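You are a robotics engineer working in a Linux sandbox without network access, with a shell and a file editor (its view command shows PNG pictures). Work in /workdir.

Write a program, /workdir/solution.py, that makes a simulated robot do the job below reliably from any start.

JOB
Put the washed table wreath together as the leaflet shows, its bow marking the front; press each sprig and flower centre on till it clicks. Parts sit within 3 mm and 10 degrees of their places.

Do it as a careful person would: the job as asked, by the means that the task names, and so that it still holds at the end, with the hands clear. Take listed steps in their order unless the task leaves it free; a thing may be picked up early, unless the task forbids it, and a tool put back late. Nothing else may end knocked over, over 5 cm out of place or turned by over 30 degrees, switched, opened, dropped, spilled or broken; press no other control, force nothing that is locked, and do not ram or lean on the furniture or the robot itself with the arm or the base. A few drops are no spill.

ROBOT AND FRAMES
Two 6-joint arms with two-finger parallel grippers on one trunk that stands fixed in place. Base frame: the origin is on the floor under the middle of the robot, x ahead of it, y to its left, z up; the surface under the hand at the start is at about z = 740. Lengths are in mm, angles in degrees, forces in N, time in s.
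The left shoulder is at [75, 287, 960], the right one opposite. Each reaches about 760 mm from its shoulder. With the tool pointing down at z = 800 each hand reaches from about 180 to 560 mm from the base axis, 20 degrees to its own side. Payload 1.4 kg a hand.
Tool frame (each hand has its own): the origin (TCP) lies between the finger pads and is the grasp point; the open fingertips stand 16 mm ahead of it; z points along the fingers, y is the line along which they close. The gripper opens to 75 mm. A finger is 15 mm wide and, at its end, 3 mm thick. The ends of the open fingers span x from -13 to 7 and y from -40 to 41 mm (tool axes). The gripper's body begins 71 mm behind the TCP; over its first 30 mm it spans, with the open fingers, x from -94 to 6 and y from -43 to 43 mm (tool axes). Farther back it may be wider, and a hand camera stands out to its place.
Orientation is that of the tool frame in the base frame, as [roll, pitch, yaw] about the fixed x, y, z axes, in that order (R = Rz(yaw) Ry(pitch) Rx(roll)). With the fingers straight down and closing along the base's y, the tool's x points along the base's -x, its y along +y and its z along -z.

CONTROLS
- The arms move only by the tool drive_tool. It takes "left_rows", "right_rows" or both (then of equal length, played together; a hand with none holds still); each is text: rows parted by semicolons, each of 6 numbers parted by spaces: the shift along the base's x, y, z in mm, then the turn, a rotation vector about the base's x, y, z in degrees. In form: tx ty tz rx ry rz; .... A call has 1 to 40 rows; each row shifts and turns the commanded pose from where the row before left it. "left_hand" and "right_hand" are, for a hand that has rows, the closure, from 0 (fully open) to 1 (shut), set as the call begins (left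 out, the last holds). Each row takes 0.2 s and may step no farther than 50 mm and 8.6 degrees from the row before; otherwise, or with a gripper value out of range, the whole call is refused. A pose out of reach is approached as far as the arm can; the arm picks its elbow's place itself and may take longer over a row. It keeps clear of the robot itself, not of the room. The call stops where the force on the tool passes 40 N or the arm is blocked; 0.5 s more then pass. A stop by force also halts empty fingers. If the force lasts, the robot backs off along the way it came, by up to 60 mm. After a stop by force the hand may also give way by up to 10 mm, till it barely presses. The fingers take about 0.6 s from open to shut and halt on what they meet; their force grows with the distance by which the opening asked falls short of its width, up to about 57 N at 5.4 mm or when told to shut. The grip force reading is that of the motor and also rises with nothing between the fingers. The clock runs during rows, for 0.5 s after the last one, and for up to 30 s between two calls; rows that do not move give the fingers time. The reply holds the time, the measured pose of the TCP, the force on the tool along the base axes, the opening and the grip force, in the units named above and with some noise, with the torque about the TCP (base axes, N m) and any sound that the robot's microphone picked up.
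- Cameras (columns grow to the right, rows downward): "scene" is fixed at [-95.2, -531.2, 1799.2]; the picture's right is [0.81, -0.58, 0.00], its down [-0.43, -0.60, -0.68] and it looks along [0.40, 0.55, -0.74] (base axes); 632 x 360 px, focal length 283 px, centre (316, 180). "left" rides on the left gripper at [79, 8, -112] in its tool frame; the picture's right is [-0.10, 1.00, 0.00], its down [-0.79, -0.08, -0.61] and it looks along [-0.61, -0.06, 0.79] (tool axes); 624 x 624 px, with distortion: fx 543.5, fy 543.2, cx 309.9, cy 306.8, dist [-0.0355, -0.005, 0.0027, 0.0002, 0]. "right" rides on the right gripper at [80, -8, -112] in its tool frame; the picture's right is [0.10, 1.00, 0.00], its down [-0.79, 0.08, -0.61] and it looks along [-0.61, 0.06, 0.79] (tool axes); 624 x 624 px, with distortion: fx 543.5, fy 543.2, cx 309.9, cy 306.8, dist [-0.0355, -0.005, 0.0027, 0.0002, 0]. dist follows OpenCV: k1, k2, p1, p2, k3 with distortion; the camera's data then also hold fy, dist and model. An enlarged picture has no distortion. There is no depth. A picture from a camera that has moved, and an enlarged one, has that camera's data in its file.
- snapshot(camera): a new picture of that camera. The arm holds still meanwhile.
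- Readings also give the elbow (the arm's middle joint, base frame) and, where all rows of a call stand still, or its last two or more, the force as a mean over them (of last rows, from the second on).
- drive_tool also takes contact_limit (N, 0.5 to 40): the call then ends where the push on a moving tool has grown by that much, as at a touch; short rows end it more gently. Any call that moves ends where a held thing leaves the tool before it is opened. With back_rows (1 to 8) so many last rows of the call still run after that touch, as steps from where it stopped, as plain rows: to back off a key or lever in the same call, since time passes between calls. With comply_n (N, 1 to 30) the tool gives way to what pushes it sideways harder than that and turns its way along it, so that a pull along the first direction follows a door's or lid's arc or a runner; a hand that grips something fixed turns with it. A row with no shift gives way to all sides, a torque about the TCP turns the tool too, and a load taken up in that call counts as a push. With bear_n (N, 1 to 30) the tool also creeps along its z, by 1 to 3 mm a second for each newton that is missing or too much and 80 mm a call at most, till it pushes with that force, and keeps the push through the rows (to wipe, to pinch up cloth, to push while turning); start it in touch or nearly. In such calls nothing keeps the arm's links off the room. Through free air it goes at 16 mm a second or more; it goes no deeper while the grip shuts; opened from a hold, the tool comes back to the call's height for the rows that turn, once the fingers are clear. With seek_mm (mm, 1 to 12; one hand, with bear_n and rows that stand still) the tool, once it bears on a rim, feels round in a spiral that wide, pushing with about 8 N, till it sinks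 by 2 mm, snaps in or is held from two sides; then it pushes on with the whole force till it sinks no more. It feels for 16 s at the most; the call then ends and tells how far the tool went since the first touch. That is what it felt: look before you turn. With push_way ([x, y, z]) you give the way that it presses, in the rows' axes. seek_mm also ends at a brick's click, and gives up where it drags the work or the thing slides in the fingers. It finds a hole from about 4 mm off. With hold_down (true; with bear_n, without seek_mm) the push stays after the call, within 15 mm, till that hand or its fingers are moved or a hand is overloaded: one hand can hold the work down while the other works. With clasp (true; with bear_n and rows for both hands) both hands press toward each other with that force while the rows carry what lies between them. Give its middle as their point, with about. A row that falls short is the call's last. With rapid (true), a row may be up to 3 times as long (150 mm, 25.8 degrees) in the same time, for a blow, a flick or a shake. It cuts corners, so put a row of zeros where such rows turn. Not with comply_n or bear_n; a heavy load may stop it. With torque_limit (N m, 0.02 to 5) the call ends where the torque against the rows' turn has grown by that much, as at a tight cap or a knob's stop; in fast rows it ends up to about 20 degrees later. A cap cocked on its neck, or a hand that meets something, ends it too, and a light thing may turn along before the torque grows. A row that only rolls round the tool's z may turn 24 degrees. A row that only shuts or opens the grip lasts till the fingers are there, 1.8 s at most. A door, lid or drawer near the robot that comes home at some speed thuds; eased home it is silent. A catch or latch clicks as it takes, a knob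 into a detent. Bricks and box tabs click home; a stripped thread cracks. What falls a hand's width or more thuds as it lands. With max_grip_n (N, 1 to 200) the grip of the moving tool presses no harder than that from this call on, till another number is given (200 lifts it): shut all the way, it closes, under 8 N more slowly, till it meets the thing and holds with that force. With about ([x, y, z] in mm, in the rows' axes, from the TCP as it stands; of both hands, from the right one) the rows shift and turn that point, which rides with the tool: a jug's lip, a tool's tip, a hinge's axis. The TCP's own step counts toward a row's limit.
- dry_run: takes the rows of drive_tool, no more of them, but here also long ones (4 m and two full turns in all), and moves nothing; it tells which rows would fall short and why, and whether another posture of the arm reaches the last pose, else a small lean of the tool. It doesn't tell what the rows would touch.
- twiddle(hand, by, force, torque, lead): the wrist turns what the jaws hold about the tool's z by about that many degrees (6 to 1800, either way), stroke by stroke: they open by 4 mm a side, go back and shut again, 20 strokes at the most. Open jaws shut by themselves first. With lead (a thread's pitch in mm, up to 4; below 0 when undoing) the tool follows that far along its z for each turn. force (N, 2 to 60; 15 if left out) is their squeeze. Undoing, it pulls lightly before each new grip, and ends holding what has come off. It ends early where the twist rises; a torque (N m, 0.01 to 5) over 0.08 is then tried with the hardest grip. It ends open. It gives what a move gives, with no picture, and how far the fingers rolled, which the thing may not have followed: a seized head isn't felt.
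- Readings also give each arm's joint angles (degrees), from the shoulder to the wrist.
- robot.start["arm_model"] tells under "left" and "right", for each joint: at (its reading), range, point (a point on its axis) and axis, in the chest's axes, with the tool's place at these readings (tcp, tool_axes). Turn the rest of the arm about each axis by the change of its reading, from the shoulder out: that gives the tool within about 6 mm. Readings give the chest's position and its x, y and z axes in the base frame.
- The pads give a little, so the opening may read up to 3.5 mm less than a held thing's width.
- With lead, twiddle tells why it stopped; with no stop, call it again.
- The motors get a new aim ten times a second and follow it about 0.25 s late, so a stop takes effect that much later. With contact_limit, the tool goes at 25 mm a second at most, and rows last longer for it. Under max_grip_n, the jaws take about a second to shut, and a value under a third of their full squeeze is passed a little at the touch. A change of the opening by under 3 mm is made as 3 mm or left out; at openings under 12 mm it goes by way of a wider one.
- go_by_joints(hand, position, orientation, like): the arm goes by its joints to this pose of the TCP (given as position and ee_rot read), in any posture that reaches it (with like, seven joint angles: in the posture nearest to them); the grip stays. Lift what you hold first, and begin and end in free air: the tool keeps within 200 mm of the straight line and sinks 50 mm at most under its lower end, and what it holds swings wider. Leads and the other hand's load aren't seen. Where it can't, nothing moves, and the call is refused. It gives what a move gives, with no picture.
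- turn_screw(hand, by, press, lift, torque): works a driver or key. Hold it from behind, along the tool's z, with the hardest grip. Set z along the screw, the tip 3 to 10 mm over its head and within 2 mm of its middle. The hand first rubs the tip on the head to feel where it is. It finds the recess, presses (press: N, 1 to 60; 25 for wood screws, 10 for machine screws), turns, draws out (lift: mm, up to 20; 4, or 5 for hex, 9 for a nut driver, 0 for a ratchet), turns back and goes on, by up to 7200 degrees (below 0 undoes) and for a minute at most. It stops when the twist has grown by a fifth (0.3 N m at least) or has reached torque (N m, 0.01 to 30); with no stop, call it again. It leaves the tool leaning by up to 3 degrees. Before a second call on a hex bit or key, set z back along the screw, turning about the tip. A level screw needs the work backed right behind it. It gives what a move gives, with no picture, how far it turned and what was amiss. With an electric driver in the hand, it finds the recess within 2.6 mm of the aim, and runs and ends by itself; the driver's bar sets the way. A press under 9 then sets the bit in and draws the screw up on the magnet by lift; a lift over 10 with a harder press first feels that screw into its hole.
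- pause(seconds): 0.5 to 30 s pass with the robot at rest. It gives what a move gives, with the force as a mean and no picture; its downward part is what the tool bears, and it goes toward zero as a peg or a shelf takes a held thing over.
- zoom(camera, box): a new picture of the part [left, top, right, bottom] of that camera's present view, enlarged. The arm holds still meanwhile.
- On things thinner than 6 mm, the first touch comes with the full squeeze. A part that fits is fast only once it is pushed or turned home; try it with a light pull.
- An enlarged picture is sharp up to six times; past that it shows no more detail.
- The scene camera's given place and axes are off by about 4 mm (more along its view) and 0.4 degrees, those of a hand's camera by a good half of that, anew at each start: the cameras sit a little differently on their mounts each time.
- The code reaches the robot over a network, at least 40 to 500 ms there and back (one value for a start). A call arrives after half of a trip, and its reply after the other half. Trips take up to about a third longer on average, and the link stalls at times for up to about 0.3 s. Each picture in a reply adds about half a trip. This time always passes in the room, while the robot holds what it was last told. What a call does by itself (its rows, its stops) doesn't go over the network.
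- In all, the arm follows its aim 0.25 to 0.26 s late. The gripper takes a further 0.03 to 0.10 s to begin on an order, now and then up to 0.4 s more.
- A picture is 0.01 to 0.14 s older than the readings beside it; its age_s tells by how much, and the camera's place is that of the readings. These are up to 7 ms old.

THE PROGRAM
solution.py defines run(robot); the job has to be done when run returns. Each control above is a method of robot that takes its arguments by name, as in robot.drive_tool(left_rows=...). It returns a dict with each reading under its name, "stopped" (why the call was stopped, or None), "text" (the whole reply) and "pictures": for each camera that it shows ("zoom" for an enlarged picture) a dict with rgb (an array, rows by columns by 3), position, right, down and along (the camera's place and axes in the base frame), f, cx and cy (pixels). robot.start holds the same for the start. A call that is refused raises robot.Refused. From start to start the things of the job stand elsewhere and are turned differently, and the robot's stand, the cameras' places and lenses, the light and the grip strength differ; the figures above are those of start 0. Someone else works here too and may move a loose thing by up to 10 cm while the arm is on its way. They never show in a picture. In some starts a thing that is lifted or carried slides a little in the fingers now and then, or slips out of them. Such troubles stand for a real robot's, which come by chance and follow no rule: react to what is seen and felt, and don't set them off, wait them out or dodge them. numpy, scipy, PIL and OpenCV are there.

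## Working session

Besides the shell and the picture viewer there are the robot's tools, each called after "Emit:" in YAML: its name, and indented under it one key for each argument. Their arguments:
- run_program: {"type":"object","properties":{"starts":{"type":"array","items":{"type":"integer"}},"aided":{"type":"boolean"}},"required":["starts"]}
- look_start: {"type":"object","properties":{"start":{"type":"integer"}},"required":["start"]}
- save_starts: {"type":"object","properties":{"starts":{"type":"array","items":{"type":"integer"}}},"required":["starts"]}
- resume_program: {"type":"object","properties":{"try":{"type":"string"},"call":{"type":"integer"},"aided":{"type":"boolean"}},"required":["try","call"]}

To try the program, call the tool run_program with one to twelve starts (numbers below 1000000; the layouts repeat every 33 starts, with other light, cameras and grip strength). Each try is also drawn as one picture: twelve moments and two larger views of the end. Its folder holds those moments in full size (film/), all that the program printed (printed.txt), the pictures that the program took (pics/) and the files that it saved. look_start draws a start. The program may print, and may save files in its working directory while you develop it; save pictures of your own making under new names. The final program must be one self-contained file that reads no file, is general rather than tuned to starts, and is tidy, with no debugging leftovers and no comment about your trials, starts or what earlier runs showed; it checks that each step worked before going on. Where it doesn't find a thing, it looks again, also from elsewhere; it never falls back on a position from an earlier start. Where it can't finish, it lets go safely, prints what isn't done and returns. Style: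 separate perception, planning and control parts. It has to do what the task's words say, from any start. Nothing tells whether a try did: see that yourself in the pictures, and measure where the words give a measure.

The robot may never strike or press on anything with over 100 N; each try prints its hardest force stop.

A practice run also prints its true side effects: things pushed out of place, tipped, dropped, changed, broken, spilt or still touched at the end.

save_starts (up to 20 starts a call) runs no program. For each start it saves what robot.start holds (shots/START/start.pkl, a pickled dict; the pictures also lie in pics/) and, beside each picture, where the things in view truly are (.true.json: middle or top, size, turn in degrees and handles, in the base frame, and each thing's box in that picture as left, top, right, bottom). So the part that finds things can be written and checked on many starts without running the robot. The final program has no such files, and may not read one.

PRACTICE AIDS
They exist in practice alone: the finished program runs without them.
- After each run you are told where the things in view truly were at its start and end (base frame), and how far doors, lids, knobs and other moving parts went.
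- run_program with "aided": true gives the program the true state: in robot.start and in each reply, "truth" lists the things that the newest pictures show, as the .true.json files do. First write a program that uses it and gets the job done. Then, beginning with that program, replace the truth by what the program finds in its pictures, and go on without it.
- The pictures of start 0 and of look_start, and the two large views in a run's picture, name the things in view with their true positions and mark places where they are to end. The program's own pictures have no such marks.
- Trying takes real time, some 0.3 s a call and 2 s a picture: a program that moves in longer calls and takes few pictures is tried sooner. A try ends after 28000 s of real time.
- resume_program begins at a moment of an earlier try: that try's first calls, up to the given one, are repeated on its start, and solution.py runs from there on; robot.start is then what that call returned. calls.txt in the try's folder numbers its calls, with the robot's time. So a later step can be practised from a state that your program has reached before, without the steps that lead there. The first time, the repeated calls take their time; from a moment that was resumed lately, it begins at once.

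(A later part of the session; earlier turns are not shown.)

```bash
cd /workdir && cat src/40_parts.py src/45_aim.py
```

```text
# ======================================================================================
# PERCEPTION: the loose parts, the trays, and what else stands on the table
# ======================================================================================

FOLIAGE = hoops((19, 15), (24, 6), (28, 17), (37, 17), (40, 6), (46, 14), (54, 8))
TUBE = hoops((2, 4.5), (8, 4.5), count=5)
BESIDE_TUBE = np.array([(0, side * aside, height) for side in (-1, 1) for aside, height in ((5, -5), (12.5, 2), (12.5, 7))])
PETALS = hoops((4, 12), (4, 18), (4, 22), count=12)
GROUND = ("wood", "grey", "cream")
OWN_COLOURS = {"leaf": ("leaf", "tube"), "berry": ("dark", "red"), "pink": ("pink",), "purple": ("purple",),
               "centre": ("yellow",), "candle": ("amber", "yellow", "wood")}

# What each part looks like: points in its frame, their colours, and their weight.
LOOKS = {
    "leaf": [(FOLIAGE, OWN_COLOURS["leaf"], 0.8), (hoops((66, 8)), OWN_COLOURS["leaf"], -0.05)],
    "berry": [(FOLIAGE, OWN_COLOURS["berry"], 0.8), (hoops((56, 5)), ("red",), 0.2)],
    "pink": [(PETALS, ("pink",), 1.0), (hoops((4, 30), count=12), ("pink",), -0.4)],
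    "purple": [(PETALS, ("purple",), 1.0), (hoops((4, 30), count=12), ("purple",), -0.4)],
    "centre": [(hoops((2, 7), (8, 8), (14, 7)), ("yellow",), 1.1), (hoops((4, 20), count=12), COLOURS[1:], -0.6),
               (hoops((4, 20), count=12), GROUND, 0.6)],
    "candle": [(hoops((96, 2), (101, 2), count=4), OWN_COLOURS["candle"], 0.7), (hoops((90, 17), (90, 22), count=10), ("cream", "grey"), 0.25),
               (hoops((90, 15), count=10), OWN_COLOURS["candle"], -0.8), (hoops((25, 18), (50, 18), (75, 18)), ("cream",), 0.3)],
}

# How each part can rest: the tilt of its axis, and the height of its middle over the floor.
RESTS = {"sprig": ((0, 30.5), (90, 15.5)), "flower": ((0, 14.0), (0, 4.0)), "centre": ((0, 8.0),), "candle": ((0, 53.5),)}


def resting_frames(family, values):
    """Frames from rows of: the middle's x, y and z, the axis' bearing, and its tilt."""
    rotation = turn(Z, values[..., 3]) @ turn(Y, values[..., 4])
    return pose(values[..., :3] - rotation[..., 2] * SHAPES[family][-1][1] / 2, rotation)


def likeness(evidence, kind, frames):
    """How well a part in each of these frames would explain the pictures (up to about 1)."""
    total = sum(weight * evidence.mean_share(apply(frames, points), names) for points, names, weight in LOOKS[kind])
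    if FAMILY[kind] == "sprig":
        total += np.where(frames[:, 2, 2] > 0.7, 0.08, 0.35 * evidence.mean_share(apply(frames, TUBE), ("tube",)))
    return total


def climb(score, start, spread, rounds=7, count=70, lean=False):
    """The values near the start that score best, found by sampling ever more narrowly, or else along the ridge that shows."""
    rng, best, spread = np.random.default_rng(0), np.array(start, float), np.diag(np.array(spread, float))
    for _ in range(rounds):
        steps = rng.normal(size=(count // 2, len(best))) @ spread
        trials = best + np.vstack([steps, -steps, 0 * best])
        good = trials[np.argsort(score(trials))[-count // 9:]]
        spread = np.linalg.cholesky(0.3 * spread.T @ spread + 0.7 * (good - best).T @ (good - best) / len(good)).T if lean else 0.72 * spread
        best = good.mean(0)
    return best, float(score(best[None])[0])


class SprigMatch:
    """The likeness of a sprig in given frames, made keener: its crown's outline has to take in the
    whole patch of its colours and no ground, and the tube of one that lies has to stick out."""

    SIDES = heading(np.arange(0.0, 360, 15))[:, :2].T

    def __init__(self, evidence, kind):
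        worths = np.array([1.0 if name in OWN_COLOURS[kind] else -0.5 * (name in GROUND) for name in COLOURS], np.float32)
        worths[CODE["tube"]] = 0.2
        self.evidence, self.kind = evidence, kind
        self.sums = [np.cumsum(cv2.GaussianBlur(worths[labels], (0, 0), 1.5), 1) for labels in evidence.labels]

    def covered(self, view, sums, frames):
        """The worth of all that lies within the crown's outline, in square millimetres."""
        pixels = view.project(apply(frames, CROWN)).astype(np.float32)
        corners = np.take_along_axis(pixels, (pixels @ self.SIDES).argmax(1)[..., None], 1)
        steps = np.repeat((np.roll(corners, -1, 1) - corners) / 4, 4, 1)
        at = corners[:, :1] + np.cumsum(steps, 1) - steps / 2
        rises = steps[..., 1] * ((at[..., 1] > 0) & (at[..., 1] < len(sums) - 1))
        return (cv2.remap(sums, at, None, cv2.INTER_LINEAR, borderMode=cv2.BORDER_REPLICATE) * rises).sum(1) / view.scale(frames[0, :3, 3])**2

    def __call__(self, frames):
        evidence, kind = self.evidence, self.kind
        crown = sum(self.covered(view, sums, frames) for view, sums in zip(evidence.views, self.sums)) / max(len(self.sums), 1)
        tube = np.where(frames[:, 2, 2] > 0.7, -0.03, -0.2 * evidence.mean_share(apply(frames, BESIDE_TUBE), OWN_COLOURS[kind]))
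        return likeness(evidence, kind, frames) + crown / 3200 + tube


def fit_rests(match, family, near, floor, reach):
    """For each way in which such a part can rest: the frame near this spot that matches best, and how well."""
    found, steps = [], np.linspace(-reach, reach, 5)
    for tilt, height in RESTS[family]:
        def score(values):
            strain = ((values[:, 2] - floor - height) / 2.5)**2 + ((values[:, 4] - tilt) / 5)**2
            return match(resting_frames(family, values)) - 0.01 * strain
        starts = []
        for yaws in np.arange(0, 360, 20).reshape(6, 3) if tilt else [[0]]:
            trials = np.stack(grid(near[0] + steps, near[1] + steps, [floor + height], yaws, [tilt]), 1)
            worths = score(trials)
            starts.append((worths.max(), trials[worths.argmax()]))
        fits = [climb(score, start, (4, 4, 2, 10 * bool(tilt), 3 * bool(tilt))) for _, start in sorted(starts, key=lambda pair: -pair[0])[:3]]
        values, worth = max(fits, key=lambda fit: fit[1])
        found.append((resting_frames(family, values), worth))
    return found


def refit(views, part, world, others, reach):
    """The part's frame as the pictures have it, and its likeness; its neighbours are left out of them.
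    How it rests is judged by its earlier pictures too."""
    near = [other for other in others + world.fitted if other is not part and norm(other.middle - part.middle) < 120]
    present, earlier = (Evidence(pictures).without(near) for pictures in (views, part.views))
    match, recall = (SprigMatch(evidence, part.kind) if part.family == "sprig" else partial(likeness, evidence, part.kind) for evidence in (present, earlier))
    fits = fit_rests(match, part.family, part.middle, world.floor(part.middle), reach)
    frame, _ = max(fits, key=lambda fit: fit[1] + 0.7 * recall(fit[0][None])[0])
    return frame, likeness(present, part.kind, frame[None])[0]


def level_cells(area, cell, height):
    return np.stack(np.meshgrid(np.arange(*area[0], cell), np.arange(*area[1], cell), [height], indexing="ij"), -1)[:, :, 0]


def apart(part, others):
    """Whether the part can lie where it does, given the others."""
    return all(norm(part.middle - other.middle) > 0.85 * (part.radius + other.radius) for other in others)


def heat_map(evidence, kind, cells):
    """For each cell of the floor, how much it looks as if such a part were there."""
    def share(level, names, size):
        return cv2.blur(evidence.share(cells + level * Z, names), (size, size))
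    own = OWN_COLOURS[kind]
    if kind == "candle":
        return share(98, own, 2) * share(90, ("cream", "grey"), 13)**2
    if kind == "centre":
        return share(6, own, 4) * share(0, GROUND, 15)
    return share(10, own, 11) if FAMILY[kind] == "flower" else np.maximum(share(14, own, 9), share(40, own, 9))


def find_parts(evidence, wanted, area, world):
    """The likeliest parts in the area (ranges of x and y), at most the wanted number of each kind."""
    cells, found = level_cells(area, 3.0, TRAY_Z), []
    in_reach = np.hypot(cells[..., 0] - SHOULDER[0], np.abs(cells[..., 1]) - SHOULDER[1]) < REACH
    for kind, count in wanted.items():
        heat, fits, radius = heat_map(evidence, kind, cells) * in_reach, [], SHAPES[FAMILY[kind]][-1][2]
        while count and heat.max() > 0.25 and len(fits) < 2 * count + 5:
            near = cells[np.unravel_index(heat.argmax(), heat.shape)]
            rests = fit_rests(partial(likeness, evidence, kind), FAMILY[kind], near, world.floor(near), 18.0 if FAMILY[kind] == "sprig" else 6.0)
            frame, worth = max(rests, key=lambda fit: fit[1])
            part = Part(kind, frame)
            heat[(norm((cells - near)[..., :2]) < radius + 6) | (norm((cells - part.middle)[..., :2]) < radius + 12)] = 0
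            sightings = evidence.count(apply(frame[None], LOOKS[kind][0][0]), COLOURS[1:])[1].mean()
            fits += [(worth * min(1, (sightings + 1) / 3), part)] if worth > 0.5 else []
        kept = []
        for _, part in sorted(fits, key=lambda pair: -pair[0]):
            if len(kept) < count and apart(part, kept + world.fitted + world.loose):
                kept.append(part)
        found += kept
        if kind == "candle":
            evidence = evidence.without(kept)
    for part in found + [part for part in found if part.family == "sprig"]:
        views = [view for view in evidence.views if view.inside(view.project(part.middle))]
        part.frame, part.views = refit(views, part, world, found + world.loose, 16.0 if part.family == "sprig" else 2.0)[0], views
    return found


def find_wreath(evidence, world):
    """The ring after it has been moved, by its pale plate, its bow, its pegs and what is on it; None if it isn't seen."""
    pale, filled = ("grey", "cream"), [seat for step in world.steps for seat in step if seat.filled]
    rounds = ((hoops((PLATE_TOP, 48), (PLATE_TOP, 60), (PLATE_TOP, 114), count=24), 1.0),
              (hoops((RING_TOP, 80), (RING_TOP, 96), (TABLE_Z, 130), count=24), -1.0))
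    pegs = np.array([(x, y, level) for x, y, low, high, _ in world.bare_pegs() for level in np.arange(low + 2, high, 4)] or [RING_TOP * Z])

    def frames(values):
        return pose(values[:, :3], turn(Z, values[:, 3]))

    def plate(values):
        return sum(weight * evidence.mean_share(apply(frames(values), points), pale) for points, weight in rounds)

    def score(values):
        rings = frames(values)
        parts = sum(likeness(evidence, seat.kind, seat.frame(rings)) for seat in filled) / max(len(filled), 4)
        return (plate(values) + parts + evidence.mean_share(apply(rings, BOW), ("red",)) / 2
                + evidence.mean_share(apply(rings, pegs), ("leaf", "tube", "dark")) / 2 + rings[:, :3, 0] @ world.ring[:3, 0] / 20)
    steps = np.arange(-120, 121, 5.0)
    trials = np.stack(grid(world.ring[0, 3] + steps, world.ring[1, 3] + steps, [0], [0]), 1)
    trials = trials[plate(trials).argmax()] + np.stack(grid((-4, 0, 4), (-4, 0, 4), [0], np.arange(0, 360, 2.5)), 1)
    values, worth = climb(score, trials[score(trials).argmax()], (3, 3, 0, 2))
    return frames(values[None])[0] if worth > 0.8 else None


def looks_empty(views, seat, world):
    """Whether the pictures show the place of the seat's part, and no such part there."""
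    points, names, _ = LOOKS[seat.kind][0]
    hits, seen = Evidence(views).count(apply(seat.frame(world.ring)[None], points), names)
    return seen.mean() > 0.3 and hits.sum() < 0.25 * seen.sum()


def rectangle(half, step=12.0):
    """Points along a rectangle's sides, without its corners."""
    x, y = (np.arange(-size + 18, size - 17, step) for size in half)
    return np.array([(a, side * half[1], 0) for a in x for side in (-1, 1)] + [(side * half[0], b, 0) for b in y for side in (-1, 1)])


def find_tray(evidence, area):
    """The frame of the grey tray in the area, with x along it and away from the robot; None if there is none."""
    def score(values, band):
        frames = pose(values[:, :3], turn(Z, values[:, 3]))
        inner, outer = apply(frames, rectangle(TRAY_HALF - band)), apply(frames, rectangle(TRAY_HALF + band))
        return evidence.mean_share(inner, ("grey", "cream")) - evidence.mean_share(outer, ("grey", "cream")) / 2 + evidence.mean_share(outer, ("wood",)) / 2

    cells = level_cells(area, 6.0, RIM_TOP)
    grey = evidence.share(cells, ("grey", "cream")) - evidence.share(cells, ("wood",))
    trials = []
    for yaw in np.arange(0, 180, 4):
        kernel = np.zeros((71, 71), np.float32)
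        for band in (-9, 9):
            spots = np.round(rectangle(TRAY_HALF + band, 5.0) @ turn(Z, yaw).T / 6).astype(int) + 35
            kernel[spots[:, 0], spots[:, 1]] = -np.sign(band)
        fit = cv2.filter2D(grey, -1, kernel / np.abs(kernel).sum(), borderType=cv2.BORDER_CONSTANT)
        trials.append((fit.max(), np.r_[cells[np.unravel_index(fit.argmax(), fit.shape)], yaw]))
    values = climb(lambda v: score(v, 5.0), max(trials, key=lambda pair: pair[0])[1], (5, 5, 3, 2), 5)[0]
    values, worth = climb(lambda v: score(v, 2.0), values, (2, 2, 2, 0.7), 5)
    return pose(values[:3] * [1, 1, 0], turn(Z, (values[3] + 90) % 180 - 90)) if worth > 0.55 else None


def find_clutter(evidence, area, world):
    """Where the table is bare, and columns for all that stands on it and is not known."""
    cell = 10.0
    cells = level_cells(area, cell, TABLE_Z)
    wood, seen = evidence.count(cells, ("wood",))
    flat = cells.reshape(-1, 3)
    known = np.min([solid.distance(flat) for solid in world.floors()[1:] + world.fixtures() + world.part_solids()], 0).reshape(wood.shape) < 30
    foreign = (seen > 0.5) & (wood < 0.25 * seen) & (wood < 0.9) & ~known & (cells[..., 0] > world.ring[0, 3] - 100)
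    foreign = cv2.morphologyEx(foreign.astype(np.uint8), cv2.MORPH_OPEN, np.ones((3, 3), np.uint8), borderType=cv2.BORDER_REPLICATE) > 0
    heights = np.zeros(wood.shape)
    for level in np.arange(0.0, 270, 30):
        foreign &= evidence.count(cells + level * Z, ("wood",))[0] < 0.9
        heights[foreign] = level + 30
    columns = []
    for i, j in np.ndindex(len(cells) // 2, cells.shape[1] // 2):
        height = heights[2 * i:2 * i + 2, 2 * j:2 * j + 2].max()
        if height:
            columns.append(Solid(pose(cells[2 * i, 2 * j] + [5, 5, height / 2]), (10, 10, height / 2)))
    return flat[((wood > 0.8 * seen) & (seen > 0.9)).ravel()], columns


# ======================================================================================
# PERCEPTION: a part in the fingers, and the seat under it
# ======================================================================================

# What shows of each part: convex pieces, with how ragged their outline is, and the colours that they have.
GAUGES = {"sprig": [(hoops((1.5, 6.5), (15, 6.5), count=24), 0.6), (hoops((15, 9), (19, 22.5), (37, 18), (61, 10), count=24), 5.0)],
          "flower": [(hoops((1.5, 9), (4, 23), (8, 23), count=24), 2.5)], "centre": [(hoops((0, 9), (16, 9), count=24), 0.6)],
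          "candle": [(hoops((2, 24.8), (87.5, 24.8), count=48), 0.6)]}
GAUGE_COLOURS = {**OWN_COLOURS, "berry": ("dark", "red", "leaf", "tube"), "pink": ("pink", "red"), "candle": GROUND}


def in_sight(view, points, solids, holder, start=4.0):
    """Which of the points the picture shows, past the solids and the holder's gripper."""
    lines = points[:, None] + unit(view.eye - points)[:, None] * np.arange(start, 130, 4.0)[:, None]
    centres, radii = gripper_balls(holder.hand, round(holder.width))
    fingers = radii < 14.5
    pixels = view.project(points)
    return (view.inside(pixels, 6) & (clearance(lines, 0.0, solids, 3.0) > 0)
            & (ball_gap(lines, np.zeros(lines.shape[1]), apply(holder.tool, centres[fingers]), radii[fingers]) > 0.8)
            & ((view.arm is holder) | (sample(view.hidden, pixels) == 0)))


def locate_ring(views, world, holder):
    """The ring as the holder's camera has it, fitted to its bare pegs; the other pictures' cameras are set right on it.
    Also gives the share of the pegs' outline that matched."""
    cylinders, parts = world.bare_pegs(), world.fitted + [holder.held]
    solids = [solid for part in parts for solid in part.solids(3.0 * (part.family == "sprig"))]
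    leaves = [part.outline()[1] for part in parts + world.loose if part.kind == "leaf"]
    colours, cameras, pivot = [peg_colour(view) for view in views], [view.pose for view in views], pose(PEG_TOP * Z)
    slack = np.r_[2.5, 2.5, 0.7, 0.15, 0.15, 1.5, np.concatenate([np.r_[1, 1, 1, 0.15, 0.15, 0.15] * (view.arm is not holder) for view in views])]

    def placed(values):
        own, *others = (values * slack).reshape(-1, 6)
        return nudged(world.ring @ pivot, own) @ inverse(pivot), list(map(nudged, cameras, others))

    values, ring, share = np.zeros(len(slack)), world.ring, 0.0
    for reach in (5.0, 3.0, 1.8, 1.2):
        matches, asked = [], 0
        for view, colour in zip(views, colours):
            points, normals = cylinder_outline(view, ring, cylinders, 1.5)
            pixels, scale = view.project(apply(ring, points)), view.scale(apply(ring, PEG_TOP * Z))
            shown = in_sight(view, apply(ring, points), solids, holder) & (sample(fill_hulls(view, leaves), pixels) == 0)
            edges, found = find_edges(*colour, pixels[shown], normals[shown], reach * scale, 4.0)
            matches.append((view, points[shown][found], normals[shown][found] / scale, edges[found]))
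            asked += shown.sum()

        def gaps(values):
            frame, moved = placed(values)
            return np.concatenate([((view.project(apply(frame, points), camera) - edges) * normals).sum(1)
                                   for (view, points, normals, edges), camera in zip(matches, moved)])

        def misfit(values):
            across = gaps(values)
            return np.r_[np.sign(across) * np.sqrt(np.log1p((4 * across / reach)**2)), values]
        values = least_squares(misfit, values, method="lm").x
        ring, moved = placed(values)
        for view, camera in zip(views, moved):
            view.pose = camera
        share = (np.abs(gaps(values)) < 0.6).sum() / (asked + 3)
    return ring, share


def hull_outline(view, frame, points, step):
    """Evenly spaced points on the outline of a convex body, and the outward directions there, all in its frame."""
    pixels = view.project(apply(frame, points))
    loop = cv2.convexHull(pixels.astype(np.float32), returnPoints=False)[:, 0]
    loop = np.r_[loop, loop[0]]
    length = np.r_[0, np.cumsum(norm(np.diff(pixels[loop], axis=0)))] / view.scale(frame[:3, 3])
    marks = np.arange(0, length[-1], step)

    def along(values, lead):
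        return np.stack([np.interp((marks + lead) % length[-1], length, column) for column in values[loop].T], -1)
    normals = unit(along(pixels, 0.5) - along(pixels, -0.5))[:, ::-1] * [1, -1]
    return along(points, 0), normals @ view.pose[:3, :2].T @ frame[:3, :3]


class HeldSight:
    """One picture of a held part, to be asked how well poses of that part fit it."""

    def __init__(self, view, holder, world):
        part, self.view, self.scale = holder.held, view, view.scale(holder.held.middle)
        self.gauges = GAUGES[part.family]
        nearer = [other for other in world.fitted if norm(other.middle - view.eye) < norm(part.middle - view.eye) and other.length > 99]
        covered = fill_hulls(view, [apply(holder.tool, corners) for side in (-1, 1) for corners in finger_corners(holder.width, side)]
                             + [points for other in nearer for points in other.outline()])
        seen = (cv2.distanceTransform(1 - covered, cv2.DIST_L2, 3) > 1.2 * self.scale) & ~view.hidden
        own = np.isin(view.labels, [CODE[name] for name in GAUGE_COLOURS[part.kind]])
        layers = np.dstack([seen, own, np.dstack(chroma(view)) * [2, 2, 1]]).astype(np.float32)
        self.layers = [cv2.GaussianBlur(layer, (0, 0), 0.2 * self.scale) for layer in (layers[..., :2], layers[..., 2:])]

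    def probes(self, frame, spread):
        """For each piece: pairs of points (the part's frame) just inside and outside its outline, and their weight."""
        found = []
        for index, (body, ragged) in enumerate(self.gauges):
            step = max(1.5, spread, ragged / 2)
            points, outward = hull_outline(self.view, frame, body, step)
            for other, rough in self.gauges[:index] + self.gauges[index + 1:]:
                hull = cv2.convexHull(self.view.project(apply(frame, other)).astype(np.float32))
                free = np.array([cv2.pointPolygonTest(hull, pixel, True) for pixel in self.view.project(apply(frame, points))]) < -0.6 * rough * self.scale
                points, outward = points[free], outward[free]
            depths = np.hypot(ragged * np.array([0.4, 1.0, 1.4]), spread * np.array([0.3, 0.6, 1.0]))[:, None, None]
            pairs = np.stack([points - depths * outward, points + depths * outward]).reshape(2, -1, 3)
            found += [(pairs, ragged < 1, step / 3 / (2.5 + 1.2 * ragged))] if len(points) else []
        return found

    def match(self, frames, probes):
        """For each frame: how much of the outline shows a step out of the part's colours, and how much of it is in sight."""
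        matched, asked = np.zeros((2, len(frames)))
        for pairs, clean, weight in probes:
            pixels = [self.view.project(apply(frames, points)).astype(np.float32) for points in pairs]
            (inner, outer), tints = ([cv2.remap(layer, at, None, cv2.INTER_LINEAR) for at in pixels] for layer in self.layers)
            step = np.maximum(1 - outer[..., 1], clean * np.minimum(norm(tints[0] - tints[1]) / 0.4, 1))
            seen = weight * inner[..., 0] * outer[..., 0]
            matched, asked = matched + (seen * inner[..., 1] * step).sum(1), asked + seen.sum(1)
        return matched, asked


def locate_held(views, holder, world):
    """The held part's frame in the tool's, and the share of its outline that matched.
    It is most likely where it was thought to be, but may have slid and turned between the pads."""
    sights = [HeldSight(view, holder, world) for view in views]
    pivot, tool = pose(apply(holder.in_hand, holder.hold.height * Z)), holder.tool
    slack = np.array([2.2, 0.7, 2.2, 2.0, 2.5, 2.0])

    def in_hand(values):
        return pivot @ pose(values[..., :3], from_rotvec(values[..., 3:])) @ inverse(pivot) @ holder.in_hand

    def matcher(values, spread):
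        probes = [sight.probes(tool @ in_hand(values), spread) for sight in sights]
        return lambda trials: np.sum([sight.match(tool @ in_hand(trials), own) for sight, own in zip(sights, probes)], 0)

    def scorer(values, spread):
        match = matcher(values, spread)

        def score(trials):
            (matched, asked), strain = match(trials), (trials / slack)**2
            return matched - 0.3 * asked - 0.25 * strain[:, 1] - 1.6 * np.log1p(np.delete(strain, 1, 1).sum(1) / 3)
        return score

    def refine(values):
        for spread, reach in ((3.0, 1.3), (1.3, 0.7)):
            values, worth = climb(scorer(values, spread), values, slack * reach, 9, 120, lean=True)
        return worth, values

    slips = []
    for swing in np.arange(-48, 49, 8):
        trials = np.stack(grid(np.arange(-33, 34, 3), [0], np.arange(-33, 34, 3), [0], [swing], [0]), 1)
        trials = trials[np.min([solid.distance(apply(inverse(in_hand(trials)), pivot[:3, 3])) for solid in Part(holder.held.kind, pose()).solids()], 0) < 4]
        worths = scorer(np.r_[0, 0, 0, 0, swing, 0], 4.0)(trials)
        slips.append((worths.max(), trials[worths.argmax()]))
    starts = [np.zeros(6)] + [values for _, values in sorted(slips, key=lambda slip: -slip[0])[:2]]
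    values = max(map(refine, starts), key=lambda fit: fit[0])[1]
    matched, asked = matcher(values, 1.3)(values[None])[:, 0]
    return in_hand(values), float(matched / (asked + 3))
```

```bash
cd /workdir && cat src/55_holds.py
```

```text
# ======================================================================================
# PLANNING: how to hold a part, hand it over, and bring it to its seat
# ======================================================================================

SPINS = np.arange(0.0, 360.0, 15.0)
RISE = 62.0
HOVER = 50.0
PRESS_RISE = 28.0
BACK_OFF = 60.0
WIDE_OPEN = 75.0


@dataclass(frozen=True)
class Hold:
    """The part's axis, at this height, passes through a point (x, z) between the pads. At pitch 0 the
    fingers come from the part's top, at 90 from its side; leaning by 90 they close on its two ends."""
    width: float
    height: float
    pitch: float
    point: tuple
    cost: float = 0.0
    lean: float = 0.0

    def tools(self, spins):
        """The tool in the part's frame, turned about the part's axis by these angles."""
        rotation = tool_down(spins, self.pitch, self.lean)
        return pose(self.height * Z - rotation @ [self.point[0], 0, self.point[1]], rotation)


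class ActualHold:
    """The hold that an arm really has on its part."""

    def __init__(self, arm):
        self.width, self.tool, self.cost = arm.hold.width, inverse(arm.in_hand), 0.0

    def tools(self, spins):
        return pose(rotation=turn(Z, spins)) @ self.tool


def tip_hold(width, tips, pitch, cost):
    """A hold from above with the fingertips this far over the part's underside."""
    aside = np.clip(pitch / 10, -3, 3)
    return Hold(width, tips + (6.5 - abs(aside)) * abs(np.sin(np.radians(pitch))), pitch, (aside, 16.0), cost + (pitch / 25)**2)


HOLDS = {
    "candle": [Hold(50, 64, pitch, (0, 6), (pitch / 30)**2) for pitch in (0, 15, 30, 45, -15)],
    "flower": [tip_hold(48, tips, pitch, cost) for tips, cost in ((-2, 0), (1.5, 2)) for pitch in (0, 10, 20, 30, 38, 45, -12)],
    "centre": [tip_hold(18, tips, pitch, cost) for tips, cost in ((3.5, 0), (7, 4)) for pitch in (0, 10, 20, 30, 38, 45, -12)],
    "sprig": [Hold(32, height, pitch, (0, 8), cost) for height, cost in ((22, 0), (36, 1), (49, 0)) for pitch in range(-165, 181, 15)],
}

# Ways to fetch a sprig that lies awkwardly: askew, with the very fingertips, or by its two ends.
ROUGH_HOLDS = [Hold(width, 36, side * pitch, (0, ahead), 1 + (lean / 22)**2 + (ahead - 8) / 2, sense * lean)
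               for width, lean in ((32, 0), (38, 15), (47, 30), (62, 45)) for sense in ((-1, 1) if lean else (1,))
               for side in (-1, 1) for pitch in (37, 43, 50, 60, 75, 90, 105, 120, 130, 137, 143) for ahead in (8, 13)]
ROUGH_HOLDS += [Hold(61, 30.5, pitch, (0, 9), 4, lean) for lean in (-90, 90) for pitch in (0, 7)]

# How the shut fingertips stand over a part's top, to press it home.
OVER_TOP = 4.0
PRESSES = {family: [Hold(0, SHAPES[family][-1][1] + OVER_TOP, pitch, (np.sign(pitch) * 6.0, 16.0)) for pitch in (-10, 10, 18, 26, 35)]
           for family in ("sprig", "centre")}


@dataclass
class Grip:
    """An arm's way to take a part from where it rests, or to put it there."""
    arm: Arm
    hold: Hold
    spin: float
    opening: float
    cost: float


def strain(arm, joints):
    """How awkward a posture is."""
    stretch = (np.maximum(0, 40 - joints[..., 2]) / 6)**2
    return np.maximum(0, 20 - arm.margin(joints))**2 / 60 + (joints[..., 5] / 75)**2 + ((joints[..., 4] - 90) / 35)**2 + stretch


def find_grips(arm, frame, holds, world, rise, without=None, slacks=(15, 9)):
    """For each hold, the best way to have the fingers on a part in this frame, coming straight down."""
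    tools = frame @ np.concatenate([hold.tools(SPINS) for hold in holds])
    index = np.flatnonzero(tools[:, 2, 2] < -0.35)
    joints = arm.solve(shifted(tools[index, None], np.array([0, 10, 25, rise])[:, None] * Z))
    reachable = arm.margin(joints).min(1, initial=99) > 3
    index, joints = index[reachable], joints[reachable]
    best = {}
    for width in {hold.width for hold in holds}:
        chosen = np.array([holds[i // len(SPINS)].width == width for i in index], bool)
        postures = joints[chosen].reshape(-1, 6)

        def gaps(opening):
            balls = arm.balls(postures, opening)
            groups = (world.floors(), world.fixtures(), world.part_solids(without), world.surroundings())
            return np.array([clearance(*balls, solids, 12.0) for solids in groups] + [arm.own_gap(postures)]).reshape(5, -1, 4).min(2)
        shut = gaps(width) if chosen.any() else None
        for opening in {min(width + slack, WIDE_OPEN) for slack in slacks if chosen.any()}:
            floor, fixed, loose, room, own = np.minimum(shut, gaps(opening))
            costs = (strain(arm, joints[chosen]).max(1) + np.maximum(0, 6 - fixed)**2 / 3 + np.maximum(0, 6 - loose)**2 / 4
                     + np.maximum(0, 12 - room)**2 / 10 + np.maximum(0, 1.2 - floor) * 6 + np.maximum(0, 14 - opening + width) / 2)
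            for i, cost, fine in zip(index[chosen], costs, (floor > 0.3) & (fixed > -1) & (loose > -6) & (room > 2) & (own > 0)):
                hold = holds[i // len(SPINS)]
                if fine and (hold not in best or cost + hold.cost < best[hold].cost):
                    best[hold] = Grip(arm, hold, SPINS[i % len(SPINS)], opening, cost + hold.cost)
    return sorted(best.values(), key=lambda grip: grip.cost)


def seat_grips(arm, seat, world, holds=None):
    holds = holds or [hold for hold in HOLDS[FAMILY[seat.kind]] if abs(hold.pitch) < 50 and (hold.height > 40 or hold.width != 32)]
    return find_grips(arm, seat.frame(world.ring), holds, world, seat.depth + HOVER, slacks=(9,))


def plan_presses(seat, arms, world):
    """Ways to press on the part on this seat, the best first: near at hand, and with little twist on the joints."""
    frame = seat.frame(world.ring)
    grips = [grip for arm in arms for grip in find_grips(arm, frame, PRESSES[FAMILY[seat.kind]], world, PRESS_RISE, slacks=(0,))]
    for grip in grips:
        joints = grip.arm.solve(frame @ grip.hold.tools(grip.spin))
        grip.cost += (np.abs(grip.arm.yielding(joints, frame[:3, 3])).max() / 0.2)**2 + travel(grip.arm.joints, joints) / 12
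    return sorted(grips, key=lambda grip: grip.cost)


@lru_cache(maxsize=None)
def meeting_gaps(hand, hold, other_hold):
    """For each spin of a second gripper on a part that this hand holds, how far the two stay apart
    while the second comes in open, and while the first lets go and leaves."""
    def balls(hand, tools, width, back):
        centres, radii = gripper_balls(hand, round(width))
        return apply(tools, centres - back * Z), radii
    first, second, other = hold.tools(0.0), other_hold.tools(SPINS), HANDS[1 - HANDS.index(hand)]
    gaps = ball_gap(*balls(hand, first, hold.width, 0), *balls(other, second, other_hold.width, 0))
    near = gaps > 3
    for back in (0, 15, 35) if near.any() else ():
        coming = ball_gap(*balls(hand, first, hold.width, 0), *balls(other, second[near], min(other_hold.width + 18, 75), back))
        going = ball_gap(*balls(hand, first, min(hold.width + 12, 75), back), *balls(other, second[near], other_hold.width, 0))
        gaps[near] = np.min([gaps[near], coming, going], 0)
    return gaps


def meeting_cost(hand, hold, other_hold):
    if abs(hold.height - other_hold.height) < 18:
        return np.inf
    gap = meeting_gaps(hand, hold, other_hold).max()
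    return 6 + max(0, 12 - gap)**2 / 8 if gap > 3.5 else np.inf


@dataclass
class Meeting:
    """Where one hand passes a part to the other."""
    giver: Arm
    taker: Arm
    hold: Hold
    spin: float
    joints: np.ndarray


def plan_meeting(giver, giver_hold, taker, hold, world):
    """A place in the air where both arms reach the part with ease and stay clear of each other."""
    gaps = meeting_gaps(giver.hand, giver_hold, hold)
    spins = np.flatnonzero(gaps > 3.5)
    spots = np.stack(grid((320, 380, 440), (-90, -20, 50, 120), (915, 965, 1020)), 1)
    turns = tool_down(*grid(np.arange(0, 360, 20), np.arange(-15, 106, 15), np.arange(-60, 61, 20)))
    tools = pose(spots[:, None], turns[None]).reshape(-1, 4, 4)
    gives = giver.solve(tools)
    easy = giver.margin(gives) > 8
    tools, gives = tools[easy], gives[easy]
    others = (tools @ inverse(giver_hold.tools(0.0)))[:, None] @ hold.tools(SPINS[spins])
    takes = taker.solve(others)
    costs = (strain(giver, gives) + (tools[:, 2, 3] - 915) / 70)[:, None] + strain(taker, takes) + np.maximum(0, 12 - gaps[spins])**2 / 8
    solids, back = world.solids(), pose(-BACK_OFF * Z)
    for i, k in zip(*np.unravel_index(np.argsort(np.where(taker.margin(takes) > 8, costs, np.inf), axis=None)[:300], costs.shape)):
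        give, take = np.array([gives[i], giver.solve(tools[i] @ back)]), np.array([takes[i, k], taker.solve(others[i, k] @ back)])
        if min(giver.margin(give).min(), taker.margin(take).min()) < 5:
            continue
        links = min(ball_gap(*giver.link_balls(give[0]), *taker.balls(take[0], 50)), ball_gap(*taker.link_balls(take[0]), *giver.balls(give[0], 50)))
        room = gaps_at(taker, take[1:], giver.solids(give[0], giver_hold.width), WIDE_OPEN)[0]
        if links > 15 and room > 5 and min(gaps_at(giver, give, solids, 50, limit=30).min(), gaps_at(taker, take, solids, 50, limit=30).min()) > 22:
            return Meeting(giver, taker, hold, SPINS[spins[k]], gives[i])
    return None


@dataclass
class Errand:
    """A part's way: one hand picks it, it may change hands, and it ends on a seat or on a spare spot of the table."""
    part: Part
    pick: Grip
    meetings: list
    put: Grip
    seat: Seat = None
    spot: np.ndarray = None


def chains(pick, put):
    """Ways from a pick to a put, as (cost, the holds taken in changing hands)."""
    if pick.arm is put.arm and pick.hold == put.hold:
        return [(pick.cost + put.cost, [])]
    if pick.hold not in HOLDS["sprig"]:
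        return []
    hand = pick.arm.hand
    if pick.arm is not put.arm:
        return [(pick.cost + put.cost + meeting_cost(hand, pick.hold, put.hold), [put.hold])]
    other = HANDS[1 - HANDS.index(hand)]
    return [(pick.cost + put.cost + meeting_cost(hand, pick.hold, hold) + meeting_cost(other, hold, put.hold) + 4, [hold, put.hold])
            for hold in HOLDS["sprig"] if hold.height == 22 and abs(hold.pitch) >= 90 and hold.pitch % 30 == 0]


def best_of_each_height(grips, count):
    return [grip for height in {grip.hold.height for grip in grips} for grip in [g for g in grips if g.hold.height == height][:count]]


def plan_picks(part, holds, arms, world, shunned):
    """The best grips on a part; those that have been tried in vain (part, hand, hold) cost more."""
    picks = []
    for arm in arms:
        grips = find_grips(arm, part.frame, holds, world, RISE, part)
        for grip in grips:
            grip.cost += 4 * shunned.count((part, arm.hand, grip.hold)) + sum(entry[0] is part for entry in shunned)
        picks += best_of_each_height(sorted(grips, key=lambda grip: grip.cost), 6)
    return picks


def plan_errand(parts, seats, arms, world, shunned):
    """The easiest way to bring one of the parts to one of the seats, or at least nearer to that."""
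    puts = {seat: [grip for arm in arms for grip in best_of_each_height(seat_grips(arm, seat, world), 3 if seat.kind in ("berry", "leaf") else 5)] for seat in seats}
    options = [(cost, part, pick, holds, put, seat) for part in parts for pick in plan_picks(part, HOLDS[part.family], arms, world, shunned)
               for seat in seats if seat.kind == part.kind for put in puts[seat] for cost, holds in chains(pick, put) if cost < np.inf]
    errands = []
    for cost, part, pick, holds, put, seat in sorted(options, key=lambda option: option[0])[:25]:
        takers = [arms[(arms.index(pick.arm) + k + 1) % 2] for k in range(len(holds))]
        meetings = [plan_meeting(*step, world) for step in zip([pick.arm] + takers, [pick.hold] + holds, takers, holds)]
        if all(meetings):
            errands.append((cost, Errand(part, pick, meetings, put, seat)))
            break
    if not errands or errands[0][0] > 26:
        errands += plan_staging(parts, [put for grips in puts.values() for put in grips], arms, world, shunned)
    if not errands:
        in_the_way = [other for other in world.loose if other not in parts and min(norm(other.middle - part.middle) for part in parts) < 190]
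        errands = plan_staging(in_the_way, None, arms, world, shunned)
    if not errands:
        raise NoWay(f"no way found to bring a {parts[0].kind} part to its place")
    return min(errands, key=lambda pair: pair[0])[1]


def spare_spots(world, arms, count):
    """Free places in the trays and on the bare table between them and the ring, the nearest to these arms first."""
    edges = [apply(tray, rectangle(TRAY_HALF)) for tray in world.trays] + [apply(world.ring, hoops((0, PLATE_RADIUS), count=16))]
    hull = cv2.convexHull(np.vstack(edges)[:, :2].astype(np.float32))
    spots = world.bare[np.array([cv2.pointPolygonTest(hull, spot[:2], True) > 12 for spot in world.bare], bool)]
    spots = spots[cKDTree(world.bare).query_ball_point(spots, 32.0, return_length=True) >= 28]
    inner = np.stack(grid(np.arange(-108, 109, 12), np.arange(-63, 64, 9), [TRAY_Z]), 1)
    spots = np.vstack([spots] + [apply(tray, inner) for tray in world.trays])
    spots = spots[clearance(spots[:, None] + 5 * Z, 0.0, world.fixtures() + world.part_solids(), 40.0) > 34]
    chosen = []
    for spot in spots[np.argsort(np.max([norm((spots - arm.kinematics.base)[:, :2]) for arm in arms], 0))]:
        if len(chosen) < count and all(norm(spot - other) > 45 for other in chosen):
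            chosen.append(spot)
    return chosen


def plan_staging(parts, puts, arms, world, shunned):
    """Ways, with their costs, to set one of the parts down where it is easier to take on to one of the puts.
    Without puts the farthest part is only to be got out of the way."""
    picks = {part: plan_picks(part, HOLDS[part.family] + ROUGH_HOLDS * (not part.upright), arms, world, shunned) for part in parts}
    ranked = sorted(filter(picks.get, parts), key=lambda part: min(grip.cost for grip in picks[part]) if puts else -part.middle[0])
    found, bound = [], np.inf
    for part in ranked[:2 if puts else 1]:
        tilt, height = RESTS[part.family][-1 if part.family in ("sprig", "flower") else 0]
        for spot, yaw in product(spare_spots(world, arms, 7), range(0, 360, 45) if tilt else [0]):
            frame = resting_frames(part.family, np.r_[spot + height * Z, yaw, tilt])
            ways = [(pick.cost + down.cost + 10, pick, down) for arm in arms for own in [[pick for pick in picks[part] if pick.arm is arm]] if own
                    for down in find_grips(arm, frame, [pick.hold for pick in own], world, RISE, part, (12,)) for pick in own if pick.hold == down.hold]
            cost, pick, down = min(ways, key=lambda way: way[0], default=(np.inf, None, None))
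            if cost < bound and puts:
                again = [grip for arm in arms for grip in best_of_each_height(find_grips(arm, frame, HOLDS[part.family], world, RISE, part, (15,)), 3)]
                cost += min((onward for grip in again for put in puts for onward, _ in chains(grip, put)), default=np.inf)
            if cost < bound:
                found, bound = [(cost, Errand(part, pick, [], down, spot=frame))], cost
                if cost < pick.cost + (24 if tilt else 15):
                    return found
    return found


def plan_setting_down(arm, world):
    """A spare spot for what the arm holds, as the part's frame there and the arm's grip.
    If the fingers reach below the part, it is let go a little above the spot."""
    family, options = arm.held.family, []
    for spot in spare_spots(world, [arm], 12):
        for tilt, height in RESTS[family][-1:] if family == "flower" else RESTS[family]:
            for yaw, lift in zip(*grid(range(0, 360, 45) if tilt else [0], (0, 5, 12))):
                frame = resting_frames(family, np.r_[spot + (height + lift) * Z, yaw, tilt])
                options += [(grip.cost + lift + 12 * (family == "sprig" and not tilt), frame, grip)
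                            for grip in find_grips(arm, frame, [ActualHold(arm)], world, RISE, slacks=(12,))]
        if options and min(option[0] for option in options) < 8:
            break
    if not options:
        raise NoWay(f"no spare spot found for a {arm.held.kind} part")
    return min(options, key=lambda option: option[0])[1:]


class Search:
    """Where the seat may be, around the place aimed at, given the spots at which the part didn't go on."""

    def __init__(self, spread, capture):
        self.spots = np.stack(grid(*[np.arange(-7, 7.1, 0.5)] * 2, [0]), 1)
        self.chance = (1 + (norm(self.spots) / spread)**2 / 4)**-3
        self.capture = capture

    def caught(self, spots):
        return 0.92 / (1 + np.exp(np.minimum((norm(self.spots - spots[..., None, :]) - self.capture) / 0.25, 50)))

    def best(self):
        return self.spots[(self.caught(self.spots) @ self.chance).argmax()]

    def missed(self, spot):
        self.chance = self.chance * (1 - self.caught(spot * [1, 1, 0]))
```

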